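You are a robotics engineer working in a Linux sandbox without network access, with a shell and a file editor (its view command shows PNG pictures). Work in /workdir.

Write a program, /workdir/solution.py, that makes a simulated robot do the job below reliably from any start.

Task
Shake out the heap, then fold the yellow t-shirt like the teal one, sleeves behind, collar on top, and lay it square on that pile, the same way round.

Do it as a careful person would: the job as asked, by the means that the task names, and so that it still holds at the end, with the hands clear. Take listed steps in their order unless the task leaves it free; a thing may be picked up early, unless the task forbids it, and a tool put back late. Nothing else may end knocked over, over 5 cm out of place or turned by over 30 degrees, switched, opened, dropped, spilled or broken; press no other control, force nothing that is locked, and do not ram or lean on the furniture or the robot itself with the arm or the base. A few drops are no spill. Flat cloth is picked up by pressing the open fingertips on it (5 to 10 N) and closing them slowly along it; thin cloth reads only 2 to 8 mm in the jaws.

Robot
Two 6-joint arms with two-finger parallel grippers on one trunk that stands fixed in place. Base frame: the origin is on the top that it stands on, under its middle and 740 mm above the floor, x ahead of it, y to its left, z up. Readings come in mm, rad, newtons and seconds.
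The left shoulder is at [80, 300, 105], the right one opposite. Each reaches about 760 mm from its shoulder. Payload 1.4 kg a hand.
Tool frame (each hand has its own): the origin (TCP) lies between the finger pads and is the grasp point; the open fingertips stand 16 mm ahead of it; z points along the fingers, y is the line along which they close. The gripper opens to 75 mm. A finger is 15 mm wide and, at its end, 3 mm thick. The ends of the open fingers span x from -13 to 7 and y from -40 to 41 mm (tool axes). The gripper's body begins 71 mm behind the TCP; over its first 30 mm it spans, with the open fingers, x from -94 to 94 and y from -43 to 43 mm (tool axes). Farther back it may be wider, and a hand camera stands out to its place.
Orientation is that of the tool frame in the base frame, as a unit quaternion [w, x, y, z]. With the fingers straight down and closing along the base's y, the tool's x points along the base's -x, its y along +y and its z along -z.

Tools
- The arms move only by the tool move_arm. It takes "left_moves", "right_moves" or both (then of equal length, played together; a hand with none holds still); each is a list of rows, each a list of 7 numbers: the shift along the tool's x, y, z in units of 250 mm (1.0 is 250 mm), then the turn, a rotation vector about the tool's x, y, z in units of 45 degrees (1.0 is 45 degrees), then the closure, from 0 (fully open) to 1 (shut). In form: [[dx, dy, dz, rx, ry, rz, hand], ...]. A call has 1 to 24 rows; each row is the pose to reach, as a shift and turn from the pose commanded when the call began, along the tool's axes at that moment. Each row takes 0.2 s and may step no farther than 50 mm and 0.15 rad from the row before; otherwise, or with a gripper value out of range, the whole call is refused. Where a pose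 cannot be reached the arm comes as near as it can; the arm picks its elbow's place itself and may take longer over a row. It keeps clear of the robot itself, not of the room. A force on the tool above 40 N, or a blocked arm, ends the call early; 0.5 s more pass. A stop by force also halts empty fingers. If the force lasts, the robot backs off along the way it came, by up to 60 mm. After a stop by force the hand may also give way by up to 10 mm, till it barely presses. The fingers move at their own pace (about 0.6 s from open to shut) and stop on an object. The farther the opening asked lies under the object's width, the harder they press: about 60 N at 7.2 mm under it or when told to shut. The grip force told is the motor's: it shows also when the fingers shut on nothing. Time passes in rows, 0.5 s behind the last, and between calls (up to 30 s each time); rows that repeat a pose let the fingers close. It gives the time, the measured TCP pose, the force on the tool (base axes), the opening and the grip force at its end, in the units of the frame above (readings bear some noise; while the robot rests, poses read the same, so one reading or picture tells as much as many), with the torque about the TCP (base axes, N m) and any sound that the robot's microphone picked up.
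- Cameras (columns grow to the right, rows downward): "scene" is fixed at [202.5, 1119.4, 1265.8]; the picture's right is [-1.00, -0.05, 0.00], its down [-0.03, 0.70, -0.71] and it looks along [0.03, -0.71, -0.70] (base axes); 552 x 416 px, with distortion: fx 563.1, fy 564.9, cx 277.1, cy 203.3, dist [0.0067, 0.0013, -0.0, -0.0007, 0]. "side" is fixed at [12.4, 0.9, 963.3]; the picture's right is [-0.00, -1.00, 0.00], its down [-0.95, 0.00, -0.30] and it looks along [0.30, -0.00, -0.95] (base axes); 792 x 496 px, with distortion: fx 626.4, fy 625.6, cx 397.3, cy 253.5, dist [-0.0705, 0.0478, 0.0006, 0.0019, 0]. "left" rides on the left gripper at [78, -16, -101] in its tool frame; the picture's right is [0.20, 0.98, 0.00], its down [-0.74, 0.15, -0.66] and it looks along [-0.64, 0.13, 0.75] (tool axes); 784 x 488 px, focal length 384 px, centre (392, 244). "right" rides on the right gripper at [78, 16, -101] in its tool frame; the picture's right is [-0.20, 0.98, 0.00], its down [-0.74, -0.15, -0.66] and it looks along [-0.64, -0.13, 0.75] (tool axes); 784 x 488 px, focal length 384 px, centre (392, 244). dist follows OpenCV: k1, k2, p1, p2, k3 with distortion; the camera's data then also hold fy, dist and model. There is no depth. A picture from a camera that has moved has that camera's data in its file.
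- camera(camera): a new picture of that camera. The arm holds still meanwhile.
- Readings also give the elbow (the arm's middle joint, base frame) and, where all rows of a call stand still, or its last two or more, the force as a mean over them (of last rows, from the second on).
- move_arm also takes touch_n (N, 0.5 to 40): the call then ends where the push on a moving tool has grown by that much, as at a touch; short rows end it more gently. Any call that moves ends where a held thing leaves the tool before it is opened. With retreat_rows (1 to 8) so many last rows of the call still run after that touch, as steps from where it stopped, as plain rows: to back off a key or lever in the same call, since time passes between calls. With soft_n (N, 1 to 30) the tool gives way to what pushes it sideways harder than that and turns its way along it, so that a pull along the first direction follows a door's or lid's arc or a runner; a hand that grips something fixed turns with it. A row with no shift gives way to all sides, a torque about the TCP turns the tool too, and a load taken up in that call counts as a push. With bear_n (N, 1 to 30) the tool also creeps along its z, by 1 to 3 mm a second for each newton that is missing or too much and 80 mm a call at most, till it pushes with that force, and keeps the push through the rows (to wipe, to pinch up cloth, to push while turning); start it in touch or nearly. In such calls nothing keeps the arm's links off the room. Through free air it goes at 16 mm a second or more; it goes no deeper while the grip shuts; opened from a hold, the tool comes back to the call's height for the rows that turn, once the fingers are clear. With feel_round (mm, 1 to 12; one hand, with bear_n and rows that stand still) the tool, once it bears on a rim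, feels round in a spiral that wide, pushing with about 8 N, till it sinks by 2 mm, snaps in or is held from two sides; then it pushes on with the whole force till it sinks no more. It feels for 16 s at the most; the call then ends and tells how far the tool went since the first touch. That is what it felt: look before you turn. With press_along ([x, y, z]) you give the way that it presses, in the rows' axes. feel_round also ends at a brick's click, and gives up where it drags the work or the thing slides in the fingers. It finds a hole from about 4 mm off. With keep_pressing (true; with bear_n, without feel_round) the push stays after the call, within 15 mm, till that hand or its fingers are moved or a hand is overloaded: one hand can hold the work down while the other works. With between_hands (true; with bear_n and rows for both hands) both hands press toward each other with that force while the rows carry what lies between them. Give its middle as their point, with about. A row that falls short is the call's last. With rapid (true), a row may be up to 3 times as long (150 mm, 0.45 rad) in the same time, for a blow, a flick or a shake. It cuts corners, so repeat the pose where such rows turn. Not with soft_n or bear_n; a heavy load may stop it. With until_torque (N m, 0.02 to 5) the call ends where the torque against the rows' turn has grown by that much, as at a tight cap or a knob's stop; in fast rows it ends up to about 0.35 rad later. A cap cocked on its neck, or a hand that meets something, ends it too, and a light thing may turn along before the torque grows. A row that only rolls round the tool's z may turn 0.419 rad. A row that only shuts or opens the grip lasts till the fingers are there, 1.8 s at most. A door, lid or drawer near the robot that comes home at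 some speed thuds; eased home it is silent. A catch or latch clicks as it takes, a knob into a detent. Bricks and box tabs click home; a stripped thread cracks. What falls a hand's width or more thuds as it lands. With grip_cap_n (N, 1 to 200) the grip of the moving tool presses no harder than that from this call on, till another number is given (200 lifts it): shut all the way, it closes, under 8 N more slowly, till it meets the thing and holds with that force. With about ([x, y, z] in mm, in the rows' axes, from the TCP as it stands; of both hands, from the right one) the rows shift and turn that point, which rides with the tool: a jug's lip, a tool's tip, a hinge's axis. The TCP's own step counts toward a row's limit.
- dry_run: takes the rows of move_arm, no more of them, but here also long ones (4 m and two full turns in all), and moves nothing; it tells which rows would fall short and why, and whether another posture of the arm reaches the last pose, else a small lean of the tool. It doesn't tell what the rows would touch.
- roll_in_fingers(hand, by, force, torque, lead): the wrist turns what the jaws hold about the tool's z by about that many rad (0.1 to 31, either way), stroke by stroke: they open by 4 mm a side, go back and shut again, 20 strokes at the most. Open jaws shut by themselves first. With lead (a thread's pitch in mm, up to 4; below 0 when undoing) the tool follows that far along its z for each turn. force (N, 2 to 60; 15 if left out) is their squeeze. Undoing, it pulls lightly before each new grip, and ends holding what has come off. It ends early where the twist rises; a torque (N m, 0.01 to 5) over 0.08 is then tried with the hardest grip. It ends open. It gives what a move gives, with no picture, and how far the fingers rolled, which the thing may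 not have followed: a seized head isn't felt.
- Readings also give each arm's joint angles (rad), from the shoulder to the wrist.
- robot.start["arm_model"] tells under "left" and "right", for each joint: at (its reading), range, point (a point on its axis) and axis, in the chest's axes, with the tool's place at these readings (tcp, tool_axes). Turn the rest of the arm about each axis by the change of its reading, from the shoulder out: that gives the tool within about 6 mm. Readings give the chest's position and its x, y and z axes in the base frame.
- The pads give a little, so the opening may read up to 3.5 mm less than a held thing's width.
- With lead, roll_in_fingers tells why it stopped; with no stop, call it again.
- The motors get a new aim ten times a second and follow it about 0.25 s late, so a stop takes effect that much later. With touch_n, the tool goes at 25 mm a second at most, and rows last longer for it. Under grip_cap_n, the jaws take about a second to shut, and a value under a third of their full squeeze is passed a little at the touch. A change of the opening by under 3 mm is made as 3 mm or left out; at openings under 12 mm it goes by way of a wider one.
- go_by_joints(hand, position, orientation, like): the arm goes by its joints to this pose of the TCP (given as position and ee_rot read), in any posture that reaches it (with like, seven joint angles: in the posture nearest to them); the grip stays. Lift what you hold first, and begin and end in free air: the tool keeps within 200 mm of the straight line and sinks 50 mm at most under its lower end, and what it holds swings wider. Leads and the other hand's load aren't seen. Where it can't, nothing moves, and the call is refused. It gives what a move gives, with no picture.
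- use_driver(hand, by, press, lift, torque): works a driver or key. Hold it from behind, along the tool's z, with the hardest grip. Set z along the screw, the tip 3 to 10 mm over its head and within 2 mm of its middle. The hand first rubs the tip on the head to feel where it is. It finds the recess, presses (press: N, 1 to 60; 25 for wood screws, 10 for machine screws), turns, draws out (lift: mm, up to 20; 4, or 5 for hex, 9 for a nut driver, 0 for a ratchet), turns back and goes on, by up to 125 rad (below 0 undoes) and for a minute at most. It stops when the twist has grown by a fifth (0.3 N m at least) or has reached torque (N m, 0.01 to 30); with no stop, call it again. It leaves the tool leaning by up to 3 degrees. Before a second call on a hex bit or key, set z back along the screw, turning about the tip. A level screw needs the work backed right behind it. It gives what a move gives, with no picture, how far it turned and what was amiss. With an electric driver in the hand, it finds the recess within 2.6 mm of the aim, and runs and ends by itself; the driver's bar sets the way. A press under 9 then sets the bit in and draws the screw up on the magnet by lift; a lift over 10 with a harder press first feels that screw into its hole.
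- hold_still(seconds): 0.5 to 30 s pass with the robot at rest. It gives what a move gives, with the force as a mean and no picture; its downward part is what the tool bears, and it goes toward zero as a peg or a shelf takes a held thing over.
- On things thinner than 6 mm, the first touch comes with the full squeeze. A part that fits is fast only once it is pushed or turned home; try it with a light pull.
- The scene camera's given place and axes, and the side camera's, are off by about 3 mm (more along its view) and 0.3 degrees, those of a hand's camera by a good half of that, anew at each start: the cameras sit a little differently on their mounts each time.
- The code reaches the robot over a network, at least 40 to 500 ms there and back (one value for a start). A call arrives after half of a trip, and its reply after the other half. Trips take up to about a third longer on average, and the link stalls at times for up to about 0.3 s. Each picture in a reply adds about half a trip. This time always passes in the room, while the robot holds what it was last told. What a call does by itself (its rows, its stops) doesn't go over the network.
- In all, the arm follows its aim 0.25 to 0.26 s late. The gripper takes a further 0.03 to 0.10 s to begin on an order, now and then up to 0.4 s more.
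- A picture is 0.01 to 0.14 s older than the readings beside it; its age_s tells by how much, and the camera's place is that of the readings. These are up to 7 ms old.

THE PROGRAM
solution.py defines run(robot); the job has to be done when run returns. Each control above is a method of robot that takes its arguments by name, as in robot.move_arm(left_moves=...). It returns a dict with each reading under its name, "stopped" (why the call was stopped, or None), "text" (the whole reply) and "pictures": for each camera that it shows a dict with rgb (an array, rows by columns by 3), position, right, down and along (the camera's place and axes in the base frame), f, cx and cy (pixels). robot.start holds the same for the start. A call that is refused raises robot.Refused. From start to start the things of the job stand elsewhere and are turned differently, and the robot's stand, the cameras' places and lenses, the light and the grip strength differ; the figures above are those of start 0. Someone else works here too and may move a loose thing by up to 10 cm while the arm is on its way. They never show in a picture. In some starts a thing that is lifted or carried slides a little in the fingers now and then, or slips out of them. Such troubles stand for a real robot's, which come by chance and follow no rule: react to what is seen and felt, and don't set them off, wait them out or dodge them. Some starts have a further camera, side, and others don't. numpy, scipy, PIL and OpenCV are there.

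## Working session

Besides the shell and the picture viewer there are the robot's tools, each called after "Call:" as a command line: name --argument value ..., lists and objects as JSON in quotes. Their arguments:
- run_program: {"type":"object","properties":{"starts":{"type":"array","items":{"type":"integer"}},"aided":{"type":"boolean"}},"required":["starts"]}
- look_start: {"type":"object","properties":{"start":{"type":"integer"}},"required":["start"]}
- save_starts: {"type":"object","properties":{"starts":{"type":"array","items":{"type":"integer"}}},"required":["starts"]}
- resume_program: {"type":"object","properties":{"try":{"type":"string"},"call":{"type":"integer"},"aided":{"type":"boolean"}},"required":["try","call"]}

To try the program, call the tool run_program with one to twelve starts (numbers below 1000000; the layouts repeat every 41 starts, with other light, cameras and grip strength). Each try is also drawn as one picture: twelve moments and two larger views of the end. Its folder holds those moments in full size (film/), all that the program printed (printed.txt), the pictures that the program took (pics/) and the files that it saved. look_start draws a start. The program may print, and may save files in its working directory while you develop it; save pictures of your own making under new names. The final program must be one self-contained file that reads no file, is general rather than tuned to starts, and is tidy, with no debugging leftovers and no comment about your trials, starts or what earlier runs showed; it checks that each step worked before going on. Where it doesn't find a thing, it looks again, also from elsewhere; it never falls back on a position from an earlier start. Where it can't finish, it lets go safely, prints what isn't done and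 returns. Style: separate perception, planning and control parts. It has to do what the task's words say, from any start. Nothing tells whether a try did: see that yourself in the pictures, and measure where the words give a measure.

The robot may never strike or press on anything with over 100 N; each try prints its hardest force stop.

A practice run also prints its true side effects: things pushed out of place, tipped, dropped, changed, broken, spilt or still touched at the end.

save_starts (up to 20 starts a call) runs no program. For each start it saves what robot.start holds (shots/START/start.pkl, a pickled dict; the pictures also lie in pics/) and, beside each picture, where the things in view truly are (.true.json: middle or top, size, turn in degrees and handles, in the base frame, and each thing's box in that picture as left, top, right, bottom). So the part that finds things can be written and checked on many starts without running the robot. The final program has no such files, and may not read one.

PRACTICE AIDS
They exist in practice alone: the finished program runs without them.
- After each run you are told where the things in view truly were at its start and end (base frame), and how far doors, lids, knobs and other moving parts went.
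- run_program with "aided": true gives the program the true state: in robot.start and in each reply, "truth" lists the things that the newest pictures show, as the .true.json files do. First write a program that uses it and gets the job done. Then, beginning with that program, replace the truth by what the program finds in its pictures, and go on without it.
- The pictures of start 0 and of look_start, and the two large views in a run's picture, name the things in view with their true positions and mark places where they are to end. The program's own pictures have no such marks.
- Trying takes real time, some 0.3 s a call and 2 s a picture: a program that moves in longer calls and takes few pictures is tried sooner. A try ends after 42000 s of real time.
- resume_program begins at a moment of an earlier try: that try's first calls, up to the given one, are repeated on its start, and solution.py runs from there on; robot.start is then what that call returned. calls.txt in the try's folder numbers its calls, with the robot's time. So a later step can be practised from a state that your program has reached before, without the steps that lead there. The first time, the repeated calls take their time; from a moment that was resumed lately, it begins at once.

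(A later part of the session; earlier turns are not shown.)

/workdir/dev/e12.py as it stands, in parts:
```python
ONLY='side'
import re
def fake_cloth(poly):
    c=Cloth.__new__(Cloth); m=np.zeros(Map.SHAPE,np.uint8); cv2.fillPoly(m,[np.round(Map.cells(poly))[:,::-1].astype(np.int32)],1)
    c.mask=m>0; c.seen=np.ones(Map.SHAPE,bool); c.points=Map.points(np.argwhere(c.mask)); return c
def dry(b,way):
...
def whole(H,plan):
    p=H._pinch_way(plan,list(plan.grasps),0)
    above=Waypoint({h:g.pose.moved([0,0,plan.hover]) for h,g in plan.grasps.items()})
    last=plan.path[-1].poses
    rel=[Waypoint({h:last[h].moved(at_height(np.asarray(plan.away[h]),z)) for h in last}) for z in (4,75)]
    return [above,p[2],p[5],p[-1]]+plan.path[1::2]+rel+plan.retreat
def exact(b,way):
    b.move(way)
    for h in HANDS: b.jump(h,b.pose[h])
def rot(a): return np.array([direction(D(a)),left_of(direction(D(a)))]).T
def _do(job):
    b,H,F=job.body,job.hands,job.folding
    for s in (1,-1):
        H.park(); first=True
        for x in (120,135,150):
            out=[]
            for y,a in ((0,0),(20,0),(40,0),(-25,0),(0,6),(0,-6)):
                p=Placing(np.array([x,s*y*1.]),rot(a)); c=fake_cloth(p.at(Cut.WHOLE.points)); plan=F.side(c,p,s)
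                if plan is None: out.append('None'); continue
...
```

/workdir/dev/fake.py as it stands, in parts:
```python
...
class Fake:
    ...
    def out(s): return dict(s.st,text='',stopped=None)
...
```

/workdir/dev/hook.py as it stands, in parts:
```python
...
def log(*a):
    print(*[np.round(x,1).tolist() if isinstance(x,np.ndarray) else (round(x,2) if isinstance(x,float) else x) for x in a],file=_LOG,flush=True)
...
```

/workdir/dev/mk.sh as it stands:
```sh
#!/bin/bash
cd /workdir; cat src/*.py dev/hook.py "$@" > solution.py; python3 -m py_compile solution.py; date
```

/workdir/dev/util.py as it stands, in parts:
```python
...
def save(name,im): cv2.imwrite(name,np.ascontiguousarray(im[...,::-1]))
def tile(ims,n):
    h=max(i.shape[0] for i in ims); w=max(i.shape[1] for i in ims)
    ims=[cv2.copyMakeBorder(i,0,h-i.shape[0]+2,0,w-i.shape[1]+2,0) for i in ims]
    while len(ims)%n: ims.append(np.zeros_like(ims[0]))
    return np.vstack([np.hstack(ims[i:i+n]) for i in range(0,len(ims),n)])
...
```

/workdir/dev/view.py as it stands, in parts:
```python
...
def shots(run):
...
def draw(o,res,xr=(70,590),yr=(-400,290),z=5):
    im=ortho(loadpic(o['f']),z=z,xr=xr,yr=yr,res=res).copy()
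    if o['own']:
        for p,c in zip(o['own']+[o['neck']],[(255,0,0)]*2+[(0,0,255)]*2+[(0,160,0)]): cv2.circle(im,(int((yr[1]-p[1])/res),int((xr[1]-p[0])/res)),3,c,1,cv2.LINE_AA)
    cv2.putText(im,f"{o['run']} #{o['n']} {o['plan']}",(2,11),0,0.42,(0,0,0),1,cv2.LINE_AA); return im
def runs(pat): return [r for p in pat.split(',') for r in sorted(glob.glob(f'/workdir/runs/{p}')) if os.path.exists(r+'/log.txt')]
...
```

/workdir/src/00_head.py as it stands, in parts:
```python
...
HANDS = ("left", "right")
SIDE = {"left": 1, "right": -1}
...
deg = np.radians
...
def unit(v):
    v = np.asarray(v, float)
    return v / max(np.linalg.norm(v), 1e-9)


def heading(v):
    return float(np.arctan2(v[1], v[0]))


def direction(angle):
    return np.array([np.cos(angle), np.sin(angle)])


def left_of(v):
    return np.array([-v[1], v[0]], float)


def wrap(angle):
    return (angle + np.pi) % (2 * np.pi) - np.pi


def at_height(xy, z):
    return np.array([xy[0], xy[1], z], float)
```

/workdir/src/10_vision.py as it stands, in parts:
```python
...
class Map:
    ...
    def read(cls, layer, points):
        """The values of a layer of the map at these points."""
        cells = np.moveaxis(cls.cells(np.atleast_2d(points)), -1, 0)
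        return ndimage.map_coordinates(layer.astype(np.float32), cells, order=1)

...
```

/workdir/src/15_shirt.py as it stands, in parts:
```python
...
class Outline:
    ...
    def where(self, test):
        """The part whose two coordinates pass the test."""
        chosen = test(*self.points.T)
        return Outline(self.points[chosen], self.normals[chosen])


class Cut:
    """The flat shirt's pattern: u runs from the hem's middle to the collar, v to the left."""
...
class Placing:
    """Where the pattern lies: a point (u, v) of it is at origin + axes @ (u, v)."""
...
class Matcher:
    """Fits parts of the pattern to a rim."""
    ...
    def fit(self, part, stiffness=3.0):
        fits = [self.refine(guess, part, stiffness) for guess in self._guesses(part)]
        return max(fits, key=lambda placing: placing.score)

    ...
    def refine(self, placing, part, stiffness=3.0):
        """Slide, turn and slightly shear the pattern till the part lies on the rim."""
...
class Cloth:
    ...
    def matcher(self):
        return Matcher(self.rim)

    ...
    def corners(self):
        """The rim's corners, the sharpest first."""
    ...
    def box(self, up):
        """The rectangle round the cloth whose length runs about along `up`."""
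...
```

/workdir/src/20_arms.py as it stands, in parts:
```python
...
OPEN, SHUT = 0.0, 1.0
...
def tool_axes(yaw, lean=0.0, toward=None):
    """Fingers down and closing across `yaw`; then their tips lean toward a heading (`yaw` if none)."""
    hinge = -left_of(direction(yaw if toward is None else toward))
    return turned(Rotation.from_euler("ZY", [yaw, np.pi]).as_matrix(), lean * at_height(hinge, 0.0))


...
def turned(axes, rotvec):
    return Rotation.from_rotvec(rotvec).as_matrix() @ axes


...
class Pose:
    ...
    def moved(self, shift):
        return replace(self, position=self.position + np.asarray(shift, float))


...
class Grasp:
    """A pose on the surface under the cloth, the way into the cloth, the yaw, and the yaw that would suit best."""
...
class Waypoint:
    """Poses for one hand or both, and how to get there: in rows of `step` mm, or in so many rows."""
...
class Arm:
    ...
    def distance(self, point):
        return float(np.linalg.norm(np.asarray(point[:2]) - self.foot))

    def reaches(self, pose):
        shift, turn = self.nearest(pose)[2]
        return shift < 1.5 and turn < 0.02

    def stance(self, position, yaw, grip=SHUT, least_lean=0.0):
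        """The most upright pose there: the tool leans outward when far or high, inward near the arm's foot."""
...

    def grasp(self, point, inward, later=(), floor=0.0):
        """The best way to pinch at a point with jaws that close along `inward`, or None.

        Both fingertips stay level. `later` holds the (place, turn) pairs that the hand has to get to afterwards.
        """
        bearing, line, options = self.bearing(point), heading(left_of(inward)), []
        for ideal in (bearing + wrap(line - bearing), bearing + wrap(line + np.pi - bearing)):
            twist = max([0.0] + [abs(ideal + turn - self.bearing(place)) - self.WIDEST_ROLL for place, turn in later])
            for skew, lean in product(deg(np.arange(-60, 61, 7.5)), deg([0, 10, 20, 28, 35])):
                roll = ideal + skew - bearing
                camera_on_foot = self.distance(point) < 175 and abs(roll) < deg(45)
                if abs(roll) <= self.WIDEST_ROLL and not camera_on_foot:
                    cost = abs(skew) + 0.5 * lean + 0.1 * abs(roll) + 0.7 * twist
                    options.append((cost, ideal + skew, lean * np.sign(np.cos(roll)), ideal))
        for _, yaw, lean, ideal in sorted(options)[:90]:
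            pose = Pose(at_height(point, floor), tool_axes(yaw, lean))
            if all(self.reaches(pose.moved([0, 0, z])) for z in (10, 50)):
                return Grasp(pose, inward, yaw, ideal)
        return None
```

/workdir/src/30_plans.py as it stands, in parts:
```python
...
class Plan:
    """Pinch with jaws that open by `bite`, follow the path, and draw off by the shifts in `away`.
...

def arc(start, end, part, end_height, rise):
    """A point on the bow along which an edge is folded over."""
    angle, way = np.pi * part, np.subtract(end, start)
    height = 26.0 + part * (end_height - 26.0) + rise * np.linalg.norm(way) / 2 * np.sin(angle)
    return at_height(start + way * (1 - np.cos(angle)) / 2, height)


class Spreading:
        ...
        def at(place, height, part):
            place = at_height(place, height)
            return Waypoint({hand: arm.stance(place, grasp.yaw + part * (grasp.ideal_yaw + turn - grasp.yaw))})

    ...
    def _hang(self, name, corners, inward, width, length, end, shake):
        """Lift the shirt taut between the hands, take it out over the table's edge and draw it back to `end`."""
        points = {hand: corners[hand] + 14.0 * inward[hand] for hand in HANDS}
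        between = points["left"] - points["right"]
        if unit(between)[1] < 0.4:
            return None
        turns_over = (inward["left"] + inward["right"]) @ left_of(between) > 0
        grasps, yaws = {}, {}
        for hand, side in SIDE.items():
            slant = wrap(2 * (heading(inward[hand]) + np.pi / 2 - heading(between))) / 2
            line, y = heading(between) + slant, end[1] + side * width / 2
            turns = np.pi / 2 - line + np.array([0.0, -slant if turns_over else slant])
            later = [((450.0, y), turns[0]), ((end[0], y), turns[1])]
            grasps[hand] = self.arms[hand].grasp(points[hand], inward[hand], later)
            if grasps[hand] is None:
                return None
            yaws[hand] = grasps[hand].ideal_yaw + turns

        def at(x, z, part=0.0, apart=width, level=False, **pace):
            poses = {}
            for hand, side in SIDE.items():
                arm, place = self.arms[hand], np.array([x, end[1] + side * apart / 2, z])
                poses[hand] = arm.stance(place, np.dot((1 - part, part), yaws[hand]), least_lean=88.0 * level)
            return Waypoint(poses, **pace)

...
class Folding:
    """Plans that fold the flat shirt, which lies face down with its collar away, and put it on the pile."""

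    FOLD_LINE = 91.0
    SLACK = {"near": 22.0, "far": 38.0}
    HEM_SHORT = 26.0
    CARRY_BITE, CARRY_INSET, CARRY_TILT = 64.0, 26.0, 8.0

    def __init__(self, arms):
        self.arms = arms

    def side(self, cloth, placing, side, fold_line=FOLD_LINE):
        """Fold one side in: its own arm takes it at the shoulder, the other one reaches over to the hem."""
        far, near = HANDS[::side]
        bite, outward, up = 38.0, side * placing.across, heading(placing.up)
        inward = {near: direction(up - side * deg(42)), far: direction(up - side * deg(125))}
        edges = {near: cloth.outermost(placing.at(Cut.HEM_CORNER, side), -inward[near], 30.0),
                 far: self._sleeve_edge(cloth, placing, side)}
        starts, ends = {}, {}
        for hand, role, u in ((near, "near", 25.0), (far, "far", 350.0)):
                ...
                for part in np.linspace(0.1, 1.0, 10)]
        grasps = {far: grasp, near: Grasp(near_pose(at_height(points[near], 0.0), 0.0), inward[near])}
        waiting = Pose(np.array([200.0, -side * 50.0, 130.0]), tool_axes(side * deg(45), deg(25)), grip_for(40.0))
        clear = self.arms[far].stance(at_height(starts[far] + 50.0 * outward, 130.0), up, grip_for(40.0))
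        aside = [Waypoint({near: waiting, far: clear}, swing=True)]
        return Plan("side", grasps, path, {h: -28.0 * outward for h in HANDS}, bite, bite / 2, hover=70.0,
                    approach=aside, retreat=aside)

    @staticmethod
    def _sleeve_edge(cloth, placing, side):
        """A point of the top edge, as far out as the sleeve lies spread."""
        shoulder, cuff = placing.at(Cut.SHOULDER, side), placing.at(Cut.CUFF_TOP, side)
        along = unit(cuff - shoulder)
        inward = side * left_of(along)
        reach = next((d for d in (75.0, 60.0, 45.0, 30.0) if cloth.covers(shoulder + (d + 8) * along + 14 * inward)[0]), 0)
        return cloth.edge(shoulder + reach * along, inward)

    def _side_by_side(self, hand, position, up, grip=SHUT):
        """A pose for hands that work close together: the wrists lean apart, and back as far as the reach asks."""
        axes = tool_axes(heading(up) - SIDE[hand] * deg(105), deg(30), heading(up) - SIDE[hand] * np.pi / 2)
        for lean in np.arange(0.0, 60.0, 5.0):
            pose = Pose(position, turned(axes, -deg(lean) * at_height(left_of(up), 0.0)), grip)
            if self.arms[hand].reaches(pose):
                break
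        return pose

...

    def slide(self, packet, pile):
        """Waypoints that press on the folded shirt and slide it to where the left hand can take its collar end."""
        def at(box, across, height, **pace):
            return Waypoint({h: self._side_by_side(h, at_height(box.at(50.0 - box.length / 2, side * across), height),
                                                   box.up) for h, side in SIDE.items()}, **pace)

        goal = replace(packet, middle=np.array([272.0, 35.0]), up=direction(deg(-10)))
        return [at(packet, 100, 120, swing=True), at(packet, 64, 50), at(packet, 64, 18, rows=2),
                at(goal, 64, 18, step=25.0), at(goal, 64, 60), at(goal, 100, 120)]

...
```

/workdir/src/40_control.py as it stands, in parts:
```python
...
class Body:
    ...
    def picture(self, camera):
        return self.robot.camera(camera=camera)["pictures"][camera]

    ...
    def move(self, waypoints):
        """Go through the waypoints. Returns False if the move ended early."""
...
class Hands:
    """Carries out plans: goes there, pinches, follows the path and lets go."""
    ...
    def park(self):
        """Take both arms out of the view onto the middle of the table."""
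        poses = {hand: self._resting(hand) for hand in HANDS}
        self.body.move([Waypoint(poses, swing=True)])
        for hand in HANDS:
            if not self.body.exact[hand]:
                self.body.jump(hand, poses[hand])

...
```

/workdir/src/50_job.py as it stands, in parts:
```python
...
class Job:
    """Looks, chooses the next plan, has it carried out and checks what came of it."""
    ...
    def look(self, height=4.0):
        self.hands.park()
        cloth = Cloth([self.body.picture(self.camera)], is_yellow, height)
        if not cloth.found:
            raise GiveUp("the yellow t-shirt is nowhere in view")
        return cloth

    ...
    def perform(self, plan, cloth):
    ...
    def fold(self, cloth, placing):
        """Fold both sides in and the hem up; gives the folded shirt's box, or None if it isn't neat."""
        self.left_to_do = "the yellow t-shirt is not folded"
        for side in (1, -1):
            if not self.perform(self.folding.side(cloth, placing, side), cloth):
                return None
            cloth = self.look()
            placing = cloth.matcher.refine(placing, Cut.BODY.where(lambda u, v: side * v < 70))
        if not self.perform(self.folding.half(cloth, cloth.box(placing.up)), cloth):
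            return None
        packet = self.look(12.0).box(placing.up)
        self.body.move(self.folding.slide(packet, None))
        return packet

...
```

View /workdir/tmp/a.png

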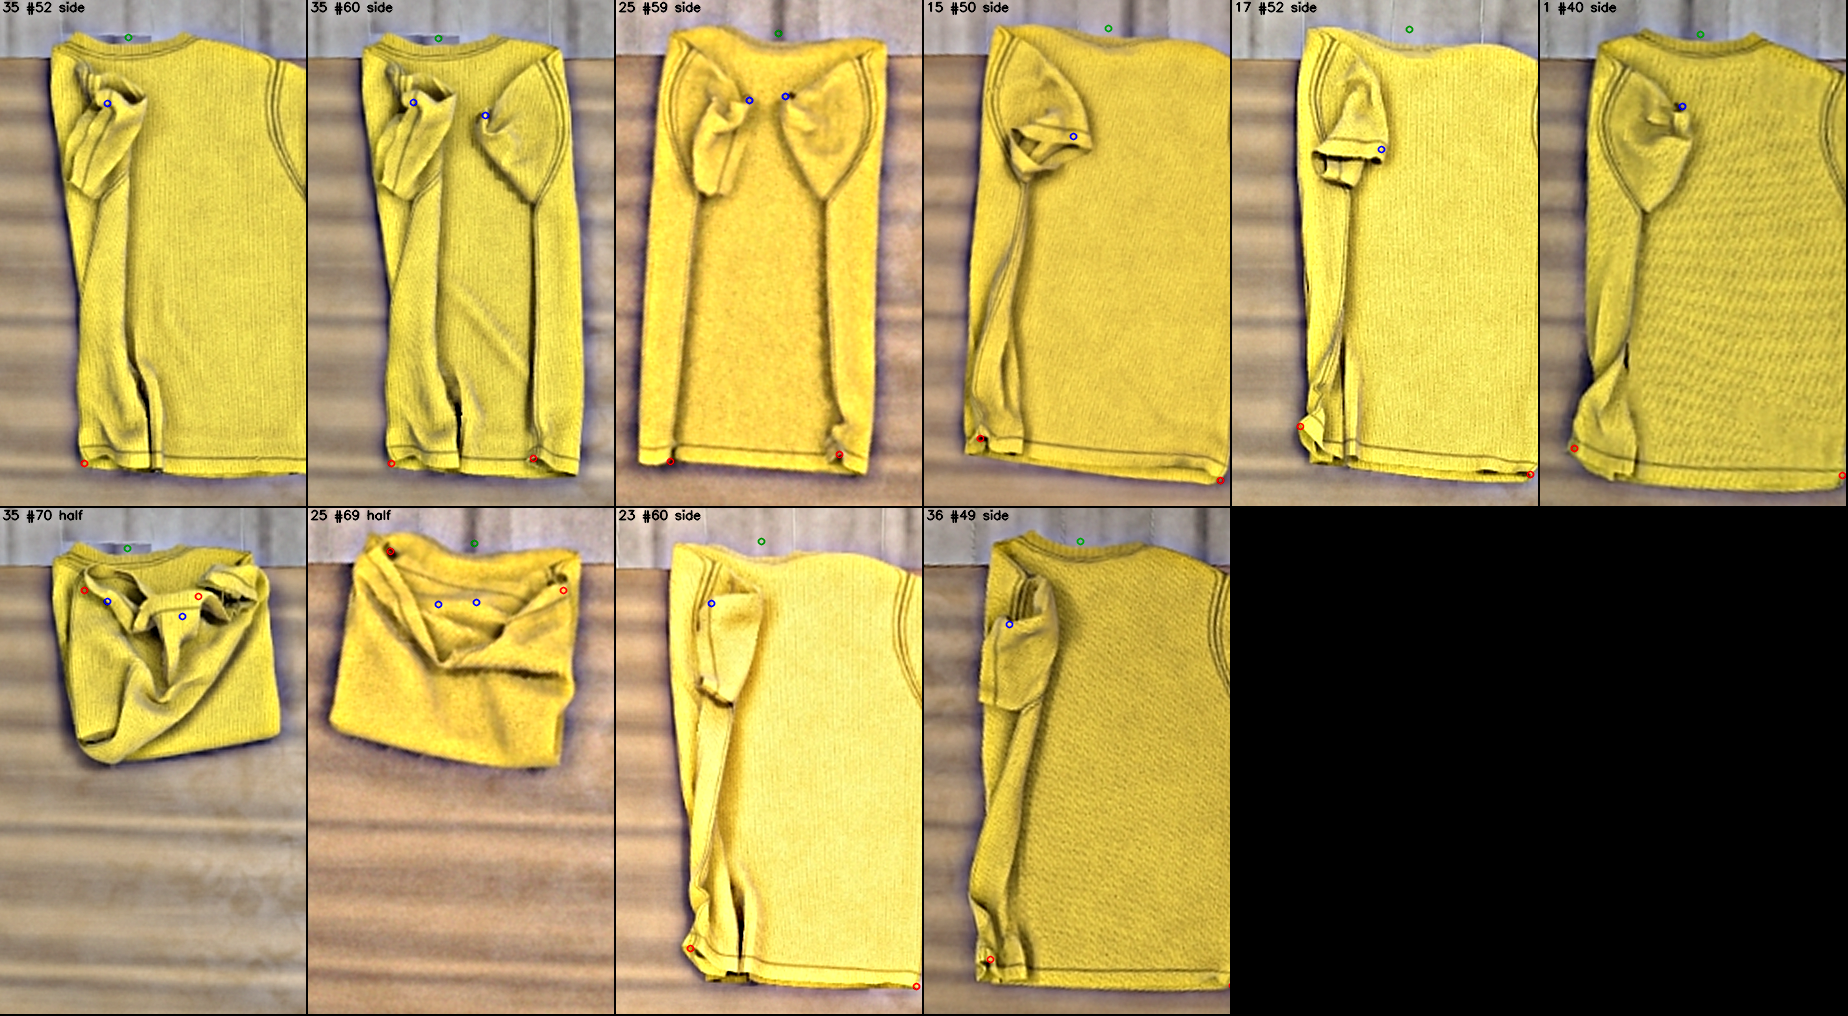

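```bash
cd /workdir && cp -r src old/src_023 && python3 - <<'E'
def sub(path, old, new, count=1):
    s=open(path).read()
    assert old in s, (path, old)
    open(path,'w').write(s.replace(old,new,count))
A='src/20_arms.py'; P='src/30_plans.py'; C='src/40_control.py'; J='src/50_job.py'
s=open(A).read()
a=s.index("    def grasp(self")
s=s[:a]+'''    def grasp(self, point, inward, later=(), tilt=0.0, floor=0.0):
        """The best way to pinch at a point with jaws that close along `inward`, or None.

        The hand tilts by up to `tilt`, so that the outer finger is the lower one and gets under the cloth's edge.
        `later` holds the (place, turn) pairs that the hand has to get to afterwards.
        """
        bearing, line, options = self.bearing(point), heading(left_of(inward)), []
        for ideal in (bearing + wrap(line - bearing), bearing + wrap(line + np.pi - bearing)):
            twist = max([0.0] + [abs(ideal + turn - self.bearing(place)) - self.WIDEST_ROLL for place, turn in later])
            for skew, lean, slope in product(deg(np.arange(-60, 61, 7.5)), deg([0, 10, 20, 28, 35]),
                                             np.arange(tilt, -0.01, -deg(6))):
                roll = ideal + skew - bearing
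                camera_on_foot = self.distance(point) < 175 and abs(roll) < deg(45)
                if abs(roll) <= self.WIDEST_ROLL and not camera_on_foot:
                    cost = abs(skew) + 0.5 * lean + 0.1 * abs(roll) + 0.7 * twist + 1.5 * (tilt - slope)
                    options.append((cost, ideal + skew, lean * np.sign(np.cos(roll)), slope, ideal))
        for _, yaw, lean, slope, ideal in sorted(options)[:400]:
            hinge = direction(yaw) * np.sign(left_of(direction(yaw)) @ inward)
            pose = Pose(at_height(point, floor), turned(tool_axes(yaw, lean), slope * at_height(hinge, 0.0)))
            if all(self.reaches(pose.moved([0, 0, z])) for z in (40, 10)):
                return Grasp(pose, inward, yaw, ideal)
        return None
'''
open(A,'w').write(s)
s=open(P).read()
a=s.index("    def side(self"); b=s.index("    @staticmethod\n    def _sleeve_edge")
s=s[:a]+'''    def flap(self, cloth, placing, hand, end, fold_line=FOLD_LINE):
        """Fold one end of a side in, the sleeve's or the hem's, with the arm of that side."""
        arm, side, bite = self.arms[hand], SIDE[hand], 34.0
        outward, up = side * placing.across, heading(placing.up)
        slant = side * deg(10 if end == "hem" else -35)
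        inward = direction(up + slant - side * np.pi / 2)
        if end == "hem":
            hem = cloth.edge(placing.at((0.0, Cut.HALF_WIDTH - 35.0), side), placing.up)
            edge = cloth.edge(hem + 35.0 * outward + 22.0 * placing.up, inward)
        else:
            edge = self._sleeve_edge(cloth, placing, side)
        start = edge + (bite - 8.0) * inward
        flap = (start - placing.at(((start - placing.origin) @ placing.up, 0.0))) @ outward - fold_line
        goal = start - (2 * flap - self.SLACK[end]) * outward
        grasp = arm.grasp(start - bite / 2 * inward, inward, [(goal, -2 * slant)], deg(self.TILT[end]))
        if grasp is None:
            return None
        path = [Waypoint({hand: arm.stance(arc(start, goal, part, 32.0, 0.8),
                                           grasp.yaw + part * (grasp.ideal_yaw - 2 * slant - grasp.yaw))})
                for part in np.linspace(0.2, 1.0, 9)]
        return Plan("flap", {hand: grasp}, path, {hand: -28.0 * outward}, bite, bite / 2, hover=80.0)

'''+s[b:]
s=s.replace('''SLACK = {"near": 22.0, "far": 38.0}''','''SLACK = {"hem": 20.0, "sleeve": 34.0}
    TILT = {"hem": 18.0, "sleeve": 18.0}''')
s=s.replace('''def arc(start''','''def together(first, second):
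    """One plan for both hands from two alike ones for a hand each."""
    path = [replace(a, poses=a.poses | b.poses) for a, b in zip(first.path, second.path)]
    return replace(first, grasps=first.grasps | second.grasps, path=path, away=first.away | second.away)


def arc(start''')
open(P,'w').write(s)
s=open('dev/e12.py').read()
a=s.index("def _do(job):")
open('dev/drylib.py','w').write(s[:a].replace("ONLY='side'\n",""))
E
cat > dev/e13.py <<'E'
def _do(job):
    b,H,F=job.body,job.hands,job.folding
    cloth=job.look(); placing=cloth.matcher.fit(Cut.BODY)
    for ends in ((('left','sleeve'),('right','hem')),(('left','hem'),('right','sleeve'))):
        plan=together(*[F.flap(cloth,placing,h,e) for h,e in ends])
        job.perform(plan,cloth); cloth=job.look(8.0)
        placing=cloth.matcher.refine(placing,Cut.BODY.where(lambda u,v:(np.abs(v)<75)|((v>0)&(u<60))|((v<0)&(u>380))))
        log('placing',placing.origin,np.degrees(heading(placing.up)))
    cloth.box(placing.up)
    for h in HANDS:
        H.park(); first=True
        for tilt in (12,18,24,30):
            F.TILT['hem']=tilt; out=[]
            for x,y in ((135,0),(120,0),(150,0),(135,20),(135,-20),(120,20)):
                p=Placing(np.array([x,SIDE[h]*y*1.]),rot(0)); c=fake_cloth(p.at(Cut.WHOLE.points)); plan=F.flap(c,p,h,'hem')
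                g=plan.grasps[h].pose
                if first: exact(b,[Waypoint({h:g.moved([30,-30*SIDE[h],120])},swing=True)]); first=False
                out.append(dry(b,whole(H,plan))+f"/{np.degrees(np.arccos(-g.axes[2,2])):.0f}")
            log('hem',h,tilt,*out)
Job.do=_do
E
dev/mk.sh dev/drylib.py dev/e13.py && python3 dev/fake.py 25 023 43 | grep -v "^#" | cut -c1-200; sed -n 40,44p runs/023_start25/calls.txt
```

```text
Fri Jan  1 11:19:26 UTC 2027
The yellow t-shirt lies folded on the pile.
LOOK
fit BODY 0.84 [143.3, 16.4] -4
PLAN flap True {'left': ([512.0, 192.0], -35, 27), 'right': ([156.0, -134.0], -14, 18)}
pinch True [4, 4]
follow True [4, 4]
LOOK
placing [142.7, 14.6] -8.64
PLAN flap True {'left': ([180.0, 163.0], 1, 18), 'right': ([490.0, -197.0], 25, 21)}
pinch True [4, 4]
follow True [4, 4]
LOOK
placing [142.7, 14.6] -8.62
box mid [346.0, 6.0] up -4 L 406 W 338 over 40
hem left 12 ok/12 ok/12 ok/12 ok/12 ok/12 ok/12
hem left 18 ok/18 ok/18 ok/18 ok/18 ok/18 ok/18
hem left 24 ok/24 ok/24 ok/24 ok/24 ok/24 ok/24
hem left 30 ok/30 ok/30 ok/30 ok/30 ok/30 ok/30
hem right 12 ok/12 ok/12 ok/12 ok/12 ok/12 ok/12
hem right 18 ok/18 ok/18 ok/18 ok/18 ok/18 ok/18
hem right 24 ok/24 ok/24 ok/24 ok/24 ok/24 ok/24
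hem right 30 ok/30 ok/30 ok/30 ok/30 ok/30 ok/30

40 99.6 s move_arm
41 103.1 s move_arm
42 105.9 s move_arm
43 105.9 s camera
44 110.6 s move_arm
```

Call:
resume_program --try "023_start25" --call 42 --aided true

```text
start 25: the program ran to its end; ended at 147 s after 73 calls; force stops 0; side effects: none; picture: runs/024_start25/film.png
truly, at the start (base frame, mm): yellow t-shirt middle [333.0, -221.0, 32.0], its own corners (two of the hem, then the upper outer ends) [[254.0, -225.0, 1.0], [326.0, -216.0, 1.0], [382.0, -319.0, 1.0], [278.0, -144.0, 1.0]], the middle of its top edge [417.0, -243.0, 5.0], 20% lying open; folded teal t-shirt middle [260.0, 313.0, 31.0], turned 97.0 degrees; folded red t-shirt middle [260.0, 306.0, 10.0], turned 94.0 degrees
truly, at the end (base frame, mm): yellow t-shirt middle [368.0, 1.0, 3.0], its own corners (two of the hem, then the upper outer ends) [[135.0, -136.0, 17.0], [157.0, 157.0, 13.0], [505.0, 171.0, 20.0], [484.0, -186.0, 17.0]], the middle of its top edge [549.0, -7.0, -26.0], 93% lying open; folded teal t-shirt middle [266.0, 324.0, 31.0], turned 92.0 degrees; folded red t-shirt middle [261.0, 313.0, 10.0], turned 92.0 degrees; linen press plug middle [-172.0, 500.0, 220.0], turned -90.0 degrees; iron cord middle [-226.0, 550.0, 176.0]
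The yellow t-shirt lies folded on the pile.
```

```bash
cd /workdir; cut -c1-230 runs/024_start25/log.txt; ls runs/024_start25/pics | head -20
```

```text
#1 t=106.7 real 1 move_arm n=1 | l [189, 541, 230] gap 31.7/0 F [-1, 1, -1] | r [190, -540, 231] gap 31.3/0 F [1, 1, -1] 
#2 t=107.4 real 0 go_by_joints n=0 | l [190, 540, 229] gap 31.7/0 F [0, 0, 0] 
#3 t=108.2 real 1 go_by_joints n=0 | r [190, -540, 230] gap 31.3/0 F [0, 0, 1] 
#4 t=None cam scene open=0.93 top=23.0 own=[[135, -136, 17], [157, 157, 13], [505, 171, 20], [484, -186, 17]] neck=[549, -7, -26]
LOOK
fit BODY 0.62 [142.6, 1.1] -4
#5 t=112.0 real 2 move_arm n=14 | l [501, 181, 84] gap 34.6/0 F [-1, 0, -1] | r [117, -184, 82] gap 34.2/0 F [2, -1, 1] 
PLAN flap True {'left': ([501.0, 177.0], -37, 21), 'right': ([112.0, -186.0], -14, 18)}
#6 t=None cam scene open=0.93 top=23.0 own=[[135, -136, 17], [157, 157, 13], [505, 171, 20], [484, -186, 17]] neck=[549, -7, -26]
#7 t=113.2 real 1 move_arm n=13 | l [501, 177, 60] gap 34.6/0 F [0, 0, 1] | r [113, -187, 70] gap 34.2/0 F [1, -2, 2]  right hand out of reach, approached as far as the arm can: row 2 (row 2: the arm would meet the robot's body; s
pinch False [34.6, 34.2]
#8 t=114.4 real 1 move_arm n=3 | l [501, 176, 61] gap 44.6/0 F [-6, 1, -2] | r [112, -186, 70] gap 45.4/0 F [0, 0, -1] 
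#9 t=115.6 real 1 move_arm n=3 | l [504, 177, 118] gap 44.6/0 F [3, -1, 0] | r [112, -187, 137] gap 45.4/0 F [-1, 0, -2] 
#10 t=119.0 real 2 move_arm n=14 | l [201, 543, 225] gap 44.6/0 F [0, 0, 0] | r [190, -535, 224] gap 45.4/0 F [-1, 2, -2] 
#11 t=119.8 real 1 go_by_joints n=0 | l [193, 542, 230] gap 44.6/0 F [1, 0, 0] 
#12 t=120.6 real 0 go_by_joints n=0 | r [189, -537, 225] gap 45.4/0 F [0, 0, -1] 
#13 t=None cam scene open=0.93 top=23.0 own=[[135, -136, 17], [157, 157, 13], [505, 171, 20], [484, -186, 17]] neck=[549, -7, -26]
LOOK
placing [139.0, -6.4] -8.21
#14 t=124.5 real 2 move_arm n=13 | l [174, 146, 82] gap 35.6/0 F [2, 1, 0] | r [477, -217, 83] gap 33.1/0 F [-4, -2, -2] 
PLAN flap True {'left': ([171.0, 147.0], 2, 18), 'right': ([478.0, -214.0], 27, 18)}
#15 t=None cam scene open=0.93 top=23.0 own=[[135, -136, 17], [157, 157, 13], [505, 171, 20], [484, -186, 17]] neck=[549, -7, -26]
MOVED
#16 t=128.0 real 2 move_arm n=13 | l [190, 541, 225] gap 35.6/0 F [0, -1, 0] | r [194, -544, 232] gap 33.1/0 F [1, -1, 1] 
#17 t=None cam scene open=0.93 top=23.0 own=[[135, -136, 17], [157, 157, 13], [505, 171, 20], [484, -186, 17]] neck=[549, -7, -26]
LOOK
placing [140.4, -6.0] -8.36
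box mid [338.0, -25.0] up -3 L 392 W 353 over 43
#18 t=128.9 real 1 move_arm n=1 | l [189, 541, 225] gap 35.6/0 F [1, -1, -2] | r [194, -544, 232] gap 33.1/0 F [2, -1, 1] 
#19 t=131.9 real 2 move_arm n=12 | l [191, 123, 121] gap 74.5/0 F [2, 0, 1] 
#20 t=132.7 real 0 go_by_joints n=0 | l [191, 123, 120] gap 74.5/0 F [1, 0, 1] 
#21 t=133.4 real 0 go_by_joints n=0 | r [193, -543, 232] gap 33.1/0 F [0, -1, 0] 
hem left 12 ok/12 ok/12 ok/12 ok/12 ok/12 ok/12
hem left 18 ok/18 ok/18 ok/18 ok/18 ok/18 ok/18
hem left 24 ok/24 ok/24 ok/24 ok/24 ok/24 ok/24
hem left 30 ok/30 ok/30 ok/30 ok/30 ok/30 ok/30
#22 t=139.5 real 2 move_arm n=12 | l [192, 538, 224] gap 74.5/0 F [0, 0, 0] | r [193, -543, 231] gap 33.1/0 F [1, -1, 1] 
#23 t=142.6 real 2 move_arm n=12 | r [190, -124, 122] gap 74.9/0 F [1, 0, 0] 
#24 t=143.3 real 1 go_by_joints n=0 | l [192, 539, 227] gap 74.5/0 F [0, 0, -2] 
#25 t=144.1 real 0 go_by_joints n=0 | r [190, -122, 122] gap 74.9/0 F [1, 0, 0] 
hem right 12 ok/12 ok/12 ok/12 ok/12 ok/12 ok/12
hem right 18 ok/18 ok/18 ok/18 ok/18 ok/18 ok/18
hem right 24 ok/24 ok/24 ok/24 ok/24 ok/24 ok/24
hem right 30 ok/30 ok/30 ok/30 ok/30 ok/30 ok/30
062_scene.json
062_scene.png
064_scene.json
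064_scene.png
072_scene.json
072_scene.png
074_scene.json
074_scene.png
076_scene.json
076_scene.png
```

```bash
cd /workdir && cat >> dev/hook.py <<'E'
_init=Job.__init__
def _init2(self,robot):
    _init(self,robot)
    if robot.start['time']: self.camera='side'
Job.__init__=_init2
E
cat > dev/e13.py <<'E'
def _do(job):
    b,H,F=job.body,job.hands,job.folding
    F.TILT={'hem':30.,'sleeve':24.}
    cloth=job.look(); placing=cloth.matcher.fit(Cut.BODY)
    for ends in ((('left','sleeve'),('right','hem')),(('left','hem'),('right','sleeve'))):
        plan=together(*[F.flap(cloth,placing,h,e) for h,e in ends])
        job.perform(plan,cloth); cloth=job.look(8.0)
        placing=cloth.matcher.refine(placing,Cut.BODY.where(lambda u,v:(np.abs(v)<75)|((v>0)&(u<60))|((v<0)&(u>380))))
        log('placing',placing.origin,np.degrees(heading(placing.up)))
    cloth.box(placing.up)
Job.do=_do
E
dev/mk.sh dev/drylib.py dev/e13.py
```

```text
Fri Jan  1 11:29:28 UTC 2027
```

Call:
resume_program --try "023_start25" --call 42 --aided true

```text
start 25: the program ran to its end; ended at 143 s after 21 calls; force stops 1, the hardest at 56 N; side effects: none; picture: runs/025_start25/film.png
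truly, at the start (base frame, mm): yellow t-shirt middle [333.0, -221.0, 32.0], its own corners (two of the hem, then the upper outer ends) [[254.0, -225.0, 1.0], [326.0, -216.0, 1.0], [382.0, -319.0, 1.0], [278.0, -144.0, 1.0]], the middle of its top edge [417.0, -243.0, 5.0], 20% lying open; folded teal t-shirt middle [260.0, 313.0, 31.0], turned 97.0 degrees; folded red t-shirt middle [260.0, 306.0, 10.0], turned 94.0 degrees
truly, at the end (base frame, mm): yellow t-shirt middle [362.0, -11.0, 6.0], its own corners (two of the hem, then the upper outer ends) [[127.0, -69.0, 11.0], [154.0, 117.0, 16.0], [495.0, 14.0, 11.0], [464.0, -183.0, 12.0]], the middle of its top edge [549.0, -17.0, -22.0], 71% lying open; folded teal t-shirt middle [266.0, 324.0, 31.0], turned 92.0 degrees; folded red t-shirt middle [261.0, 313.0, 10.0], turned 92.0 degrees; linen press plug middle [-172.0, 500.0, 220.0], turned -90.0 degrees; iron cord middle [-226.0, 550.0, 176.0]
The yellow t-shirt lies folded on the pile.
```

```bash
cd /workdir; cat > tmp/zz.py <<'E'
import sys; sys.path.insert(0,'/workdir/dev')
from view import *
# python3 tmp/zz.py RUNGLOB cols res x0,x1,y0,y1 [slice] [z]
cols,res=int(sys.argv[2]),float(sys.argv[3]); x0,x1,y0,y1=eval(sys.argv[4]); ims=[]; sl=eval('slice('+(sys.argv[5] if len(sys.argv)>5 else '0,99')+')')
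for r in runs(sys.argv[1]):
  for o in [o for o in shots(r) if o['kind']=='LOOK'][sl]:
    im=draw(o,res,xr=(x0,x1),yr=(y0,y1),z=float(sys.argv[6]) if len(sys.argv)>6 else 10).astype(np.float32)
    g=cv2.GaussianBlur(im,(0,0),12/res); ims.append(np.clip(im+0.8*(im-g),0,255).astype(np.uint8))
save('/workdir/tmp/a.png',tile(ims,cols))
E
cut -c1-200 runs/025_start25/log.txt | grep -v go_by; python3 tmp/zz.py "025*" 3 1.3 "100,580,-240,250"
```

```text
#1 t=106.7 real 0 move_arm n=1 | l [189, 541, 230] gap 31.7/0 F [-1, 1, -1] | r [189, -541, 231] gap 31.3/0 F [0, 1, -2] 
#4 t=None cam side open=0.93 top=23.0 own=[[135, -136, 17], [157, 157, 13], [505, 171, 20], [484, -186, 17]] neck=[549, -7, -26]
LOOK
fit BODY 0.81 [143.1, 15.8] -3
#5 t=112.0 real 2 move_arm n=14 | l [509, 198, 84] gap 34.6/0 F [0, 0, -1] | r [158, -135, 82] gap 34.2/0 F [2, -1, 1] 
PLAN flap True {'left': ([512.0, 193.0], -34, 31), 'right': ([156.0, -135.0], -13, 30)}
#6 t=None cam side open=0.93 top=23.0 own=[[135, -136, 17], [157, 157, 13], [505, 171, 20], [484, -186, 17]] neck=[549, -7, -26]
#7 t=115.5 real 15 move_arm n=13 | l [500, 180, 28] gap 1.8/56 F [-4, 0, 0] | r [158, -120, 28] gap 0.0/40 F [1, -2, -2] 
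#8 t=118.7 real 17 move_arm n=13 | r [160, -114, 23] gap 2.2/57 F [1, -1, -3] 
pinch True [1.8, 2.2]
#9 t=122.3 real 28 move_arm n=15 | l [492, 29, 28] gap 1.8/56 F [6, -4, 2] | r [164, -57, 34] gap 1.8/56 F [1, 1, 1] 
follow True [1.8, 1.8]
#10 t=124.3 real 13 move_arm n=7 | l [492, 1, 96] gap 31.0/0 F [2, -2, 0] | r [166, -27, 102] gap 31.3/0 F [0, 0, -2] 
#11 t=128.8 real 4 move_arm n=19 | l [196, 542, 233] gap 31.0/0 F [2, 1, 1] | r [188, -538, 223] gap 31.3/0 F [1, 0, 0] 
#12 t=None cam side open=0.71 top=31.0 own=[[127, -69, 11], [158, 121, 13], [495, 14, 10], [460, -188, 17]] neck=[549, -17, -22]
LOOK
placing [137.7, -14.3] -4.19
#13 t=132.6 real 2 move_arm n=14 | l [181, 135, 81] gap 33.8/0 F [2, 1, 2] | r [465, -199, 82] gap 34.2/0 F [-5, 1, -2] 
PLAN flap True {'left': ([178.0, 132.0], 6, 30), 'right': ([464.0, -197.0], 29, 26)}
#14 t=None cam side open=0.71 top=31.0 own=[[127, -69, 11], [158, 121, 13], [495, 14, 10], [460, -188, 17]] neck=[549, -17, -22]
#15 t=135.4 real 11 move_arm n=13 | l [182, 130, 21] gap 5.8/6 F [0, 0, 3] | r [469, -195, 17] gap 0.0/44 F [-1, 1, 0] stopped in row 10 (left hand): the force on the tool passed its limit at 56 N (th
pinch False [5.8, 0.0]
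#16 t=136.6 real 7 move_arm n=3 | l [186, 119, 30] gap 44.6/0 F [1, -3, 1] | r [462, -186, 25] gap 45.0/0 F [-2, 1, 1] 
#17 t=137.9 real 6 move_arm n=3 | l [178, 129, 89] gap 45.0/0 F [-1, -1, -2] | r [468, -194, 86] gap 45.4/0 F [-5, -1, -2] 
#18 t=141.2 real 2 move_arm n=13 | l [194, 537, 224] gap 45.0/0 F [0, -1, -2] | r [194, -543, 234] gap 45.4/0 F [2, -1, 2] 
#21 t=None cam side open=0.71 top=31.0 own=[[127, -69, 11], [154, 117, 16], [495, 14, 11], [464, -183, 12]] neck=[549, -17, -22]
LOOK
placing [137.6, -18.3] -3.66
box mid [344.0, -11.0] up -10 L 413 W 258 over 46
```

View /workdir/tmp/a.png

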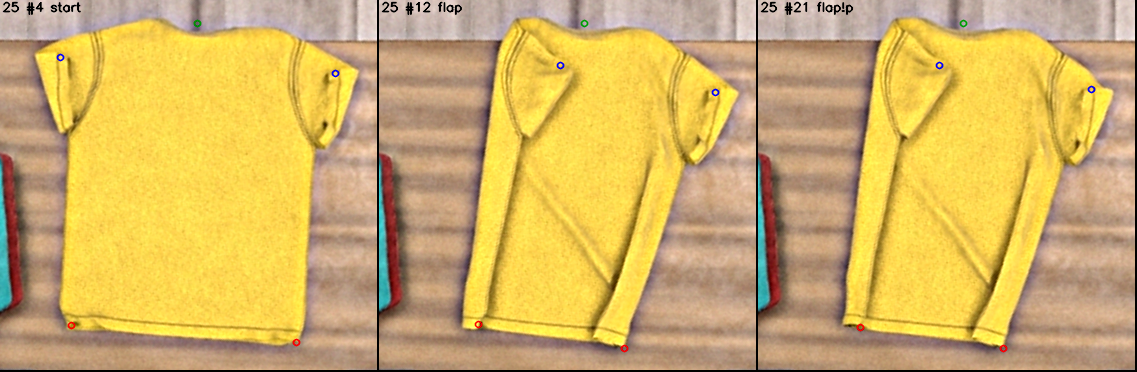

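```bash
cd /workdir && grep "stopped in" runs/025_start25/log.txt | cut -c130-900; ls runs/025_start25/film; python3 - <<'E'
import sys; sys.path.insert(0,'/workdir/dev')
from util import *
fs=sorted(glob.glob('/workdir/runs/025_start25/film/*.png'))
print(fs[-5:])
save('/workdir/tmp/a.png',tile([cv2.imread(f)[...,::-1] for f in fs[-4:-1]],3))
E
```

```text
 row 10 (left hand): the force on the tool passed its limit at 56 N (the readings are from after the stop); the commanded pose is now the measured one
00_103s.png
01_103s.png
02_112s.png
03_112s.png
04_119s.png
05_119s.png
06_129s.png
07_129s.png
08_137s.png
09_137s.png
10_143s.png
11_143s.png
['/workdir/runs/025_start25/film/07_129s.png', '/workdir/runs/025_start25/film/08_137s.png', '/workdir/runs/025_start25/film/09_137s.png', '/workdir/runs/025_start25/film/10_143s.png', '/workdir/runs/025_start25/film/11_143s.png']
```

View /workdir/tmp/a.png

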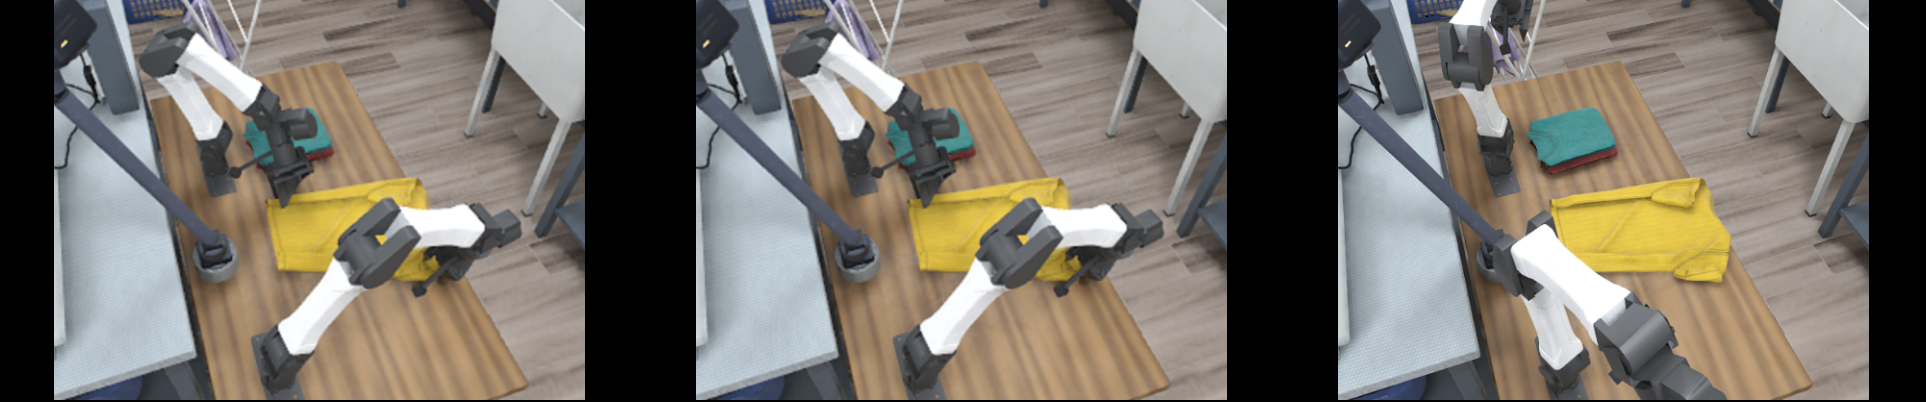

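```bash
cd /workdir && python3 - <<'E'
def sub(path, old, new, count=1):
    s=open(path).read()
    assert old in s, (path, old)
    open(path,'w').write(s.replace(old,new,count))
A='src/20_arms.py'; P='src/30_plans.py'; C='src/40_control.py'; J='src/50_job.py'
s=open(P).read()
a=s.index("def together("); b=s.index("def arc(")
s=s[:a]+s[b:]
a=s.index("    def flap(self"); b=s.index("    @staticmethod\n    def _sleeve_edge")
s=s[:a]+'''    def side(self, cloth, placing, hand, lines=(FOLD_LINE, FOLD_LINE)):
        """Fold one side in by its sleeve; `lines` tells how far out the fold is to lie at the hem and the shoulder."""
        arm, side, bite = self.arms[hand], SIDE[hand], 38.0
        outward, slant = side * placing.across, -side * deg(35)
        inward = direction(heading(placing.up) + slant - side * np.pi / 2)
        start = self._sleeve_edge(cloth, placing, side) + (bite - 4.0) * inward
        top = placing.at((350.0, 0.0)) + lines[1] * outward
        along = unit(top - placing.at((0.0, 0.0)) - (lines[0] - self.HEM_LAG) * outward)
        across = side * left_of(along)
        goal = start - (2 * (start - top) @ across - self.SLACK) * across
        grasp = arm.grasp(start - bite / 2 * inward, inward, [(goal, -2 * slant)], deg(self.TILT))
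        if grasp is None:
            return None
        path = [Waypoint({hand: arm.stance(arc(start, goal, part, 32.0, 0.8),
                                           grasp.yaw + part * (grasp.ideal_yaw - 2 * slant - grasp.yaw))})
                for part in np.linspace(0.1, 1.0, 10)]
        return Plan("side", {hand: grasp}, path, {hand: -28.0 * across}, bite, bite / 2, hover=80.0)

'''+s[b:]
s=s.replace('''SLACK = {"hem": 20.0, "sleeve": 34.0}
    TILT = {"hem": 18.0, "sleeve": 18.0}''','''SLACK, HEM_LAG, TILT, HALF_YAW = 34.0, 45.0, 12.0, 125.0''')
a=s.index("    def _side_by_side"); b=s.index("    def slide(self")
s=s[:a]+'''    def _side_by_side(self, hand, position, up, yaw=deg(105), grip=SHUT):
        """A pose for hands that work close together: the wrists lean apart, and back as far as the reach asks."""
        axes = tool_axes(heading(up) - SIDE[hand] * yaw, deg(28), heading(up) - SIDE[hand] * np.pi / 2)
        for lean in np.arange(0.0, 60.0, 5.0):
            pose = Pose(position, turned(axes, -deg(lean) * at_height(left_of(up), 0.0)), grip)
            if self.arms[hand].reaches(pose):
                break
        return pose

    def half(self, cloth, strip):
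        """Fold the hem up to the shoulders, holding it taut by both corners."""
        bite, yaw, starts, ends, grasps = 42.0, deg(self.HALF_YAW), {}, {}, {}
        for hand, side in SIDE.items():
            inward = direction(heading(strip.up) + side * (np.pi / 2 - yaw))
            hem = cloth.edge(strip.at(-strip.length / 2, side * (strip.width / 2 - 25.0)), strip.up)
            rim = cloth.edge(hem + 22.0 * strip.up + side * 25.0 * strip.across, -side * strip.across)
            corner = rim - 22.0 * strip.up - 3.0 * side * strip.across
            grasps[hand] = Grasp(self._side_by_side(hand, at_height(corner + 16.0 * inward, 0.0), strip.up, yaw), inward)
            starts[hand] = corner + 22.0 * inward
        span = (starts["left"] - starts["right"]) @ strip.across + 14.0
        for hand, side in SIDE.items():
            ends[hand] = strip.at(strip.length / 2 - self.HEM_SHORT - 30.0, side * span / 2)

        def at(hand, part):
            place = arc(starts[hand], ends[hand], part, 42.0, 0.62)
            place[:2] += strip.across * ((ends[hand] - place[:2]) @ strip.across) * min(4 * part, 1.0)
            return self._side_by_side(hand, place, strip.up, yaw + part * (np.pi - 2 * yaw))

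        path = [Waypoint({h: at(h, part) for h in HANDS}) for part in np.linspace(0.0, 1.0, 15)[1:]]
        above = [Waypoint({h: self._side_by_side(h, at_height(strip.at(x, SIDE[h] * 120.0), 130.0), strip.up, turn, 0.5)
                           for h in HANDS}, swing=True)
                 for x, turn in ((-strip.length / 2 + 60.0, yaw), (strip.length / 2 - 80.0, np.pi - yaw))]
        away = {h: 28.0 * strip.up + side * 10.0 * strip.across for h, side in SIDE.items()}
        return Plan("half", grasps, path, away, bite, 6.0, hover=80.0, approach=above[:1], retreat=above[1:])

'''+s[b:]
s=s.replace("CARRY_BITE, CARRY_INSET, CARRY_TILT = 64.0, 26.0, 8.0","CARRY_BITE, CARRY_INSET, CARRY_TILT = 70.0, 33.0, 9.0")
open(P,'w').write(s)
s=open(J).read()
s=s.replace('''        for side in (1, -1):
            if not self.perform(self.folding.side(cloth, placing, side), cloth):''','''        for hand, side in SIDE.items():
            if not self.perform(self.folding.side(cloth, placing, hand), cloth):''')
s=s.replace('''            placing = cloth.matcher.refine(placing, Cut.BODY.where(lambda u, v: side * v < 70))
''','''            placing = cloth.matcher.refine(placing, Cut.BODY.where(lambda u, v: (v < 70) & (side * v < 70)))
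''')
open(J,'w').write(s)
E
cat >> dev/hook.py <<'E'
def _profile(c,p):
    U=(c.points-p.origin)@p.up; V=(c.points-p.origin)@p.across
    log('profile',p.origin,round(np.degrees(heading(p.up))),[(int(V[abs(U-u)<8].max()),int(V[abs(U-u)<8].min())) for u in (30,130,230,310,380) if (abs(U-u)<8).any()])
_refine=Matcher.refine
def _r(self,placing,part,stiffness=None):
    if stiffness is not None: return _refine(self,placing,part,stiffness)
    p=_refine(self,placing,part); _profile(self.rim,p); return p
Matcher.refine=_r
_follow=Hands.follow
def _f(self,plan,path):
    ok=_follow(self,plan,path)
    if plan.name=='lift' and path is plan.path:
        self.body.picture('scene')
        T=self.body.robot.truth
        if T and (T['neck'][2]<100 or min(T['own_corners'][0][2],T['own_corners'][1][2])<60):
            log('DROPPED'); self.body.move(plan.path[::-1][1:]); return False
    return ok
Hands.follow=_f
E
cat > dev/e14.py <<'E'
Job.ATTEMPTS=1; Job.SPREADING_STEPS=1
Job.lies_ready=staticmethod(lambda c,p: True)
E
dev/mk.sh dev/e14.py;  python3 dev/fake.py 25 023 43 | grep -v "^#" | cut -c1-200
```

```text
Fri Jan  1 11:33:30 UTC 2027
Not done: the yellow t-shirt is folded but not on the pile (the attempts are used up).
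LOOK
fit BODY 0.84 [143.3, 16.4] -4
PLAN side True {'left': ([508.0, 187.0], -38, 16)}
pinch True [4]
follow True [4]
LOOK
profile [142.9, 16.7] -4 [(159, -160), (160, -159), (162, -159), (198, -197), (186, -187)]
PLAN side True {'right': ([469.0, -198.0], 31, 12)}
pinch True [4]
follow True [4]
LOOK
profile [143.4, 24.4] -5 [(152, -167), (155, -164), (158, -162), (197, -198), (174, -195)]
box mid [347.0, 6.0] up -5 L 408 W 340 over 40
PLAN half True {'left': ([180.0, 163.0], -130, 28), 'right': ([146.0, -130.0], 120, 28)}
pinch True [4, 4]
follow True [4, 4]
LOOK
box mid [346.0, 4.0] up -5 L 405 W 332 over 44
LOOK
box mid [346.0, 4.0] up -5 L 405 W 332 over 44
fit FOLDED 0.71 [584.6, 342.6] -177
pile mid [268.0, 324.0] up -177 L 229 W 189 over 0
PLAN lift True {'left': ([514.0, -10.0], 78, 9)}
pinch True [4]
follow True [4]
DROPPED
box mid [336.0, 6.0] up 176 L 382 W 320 over 41
```

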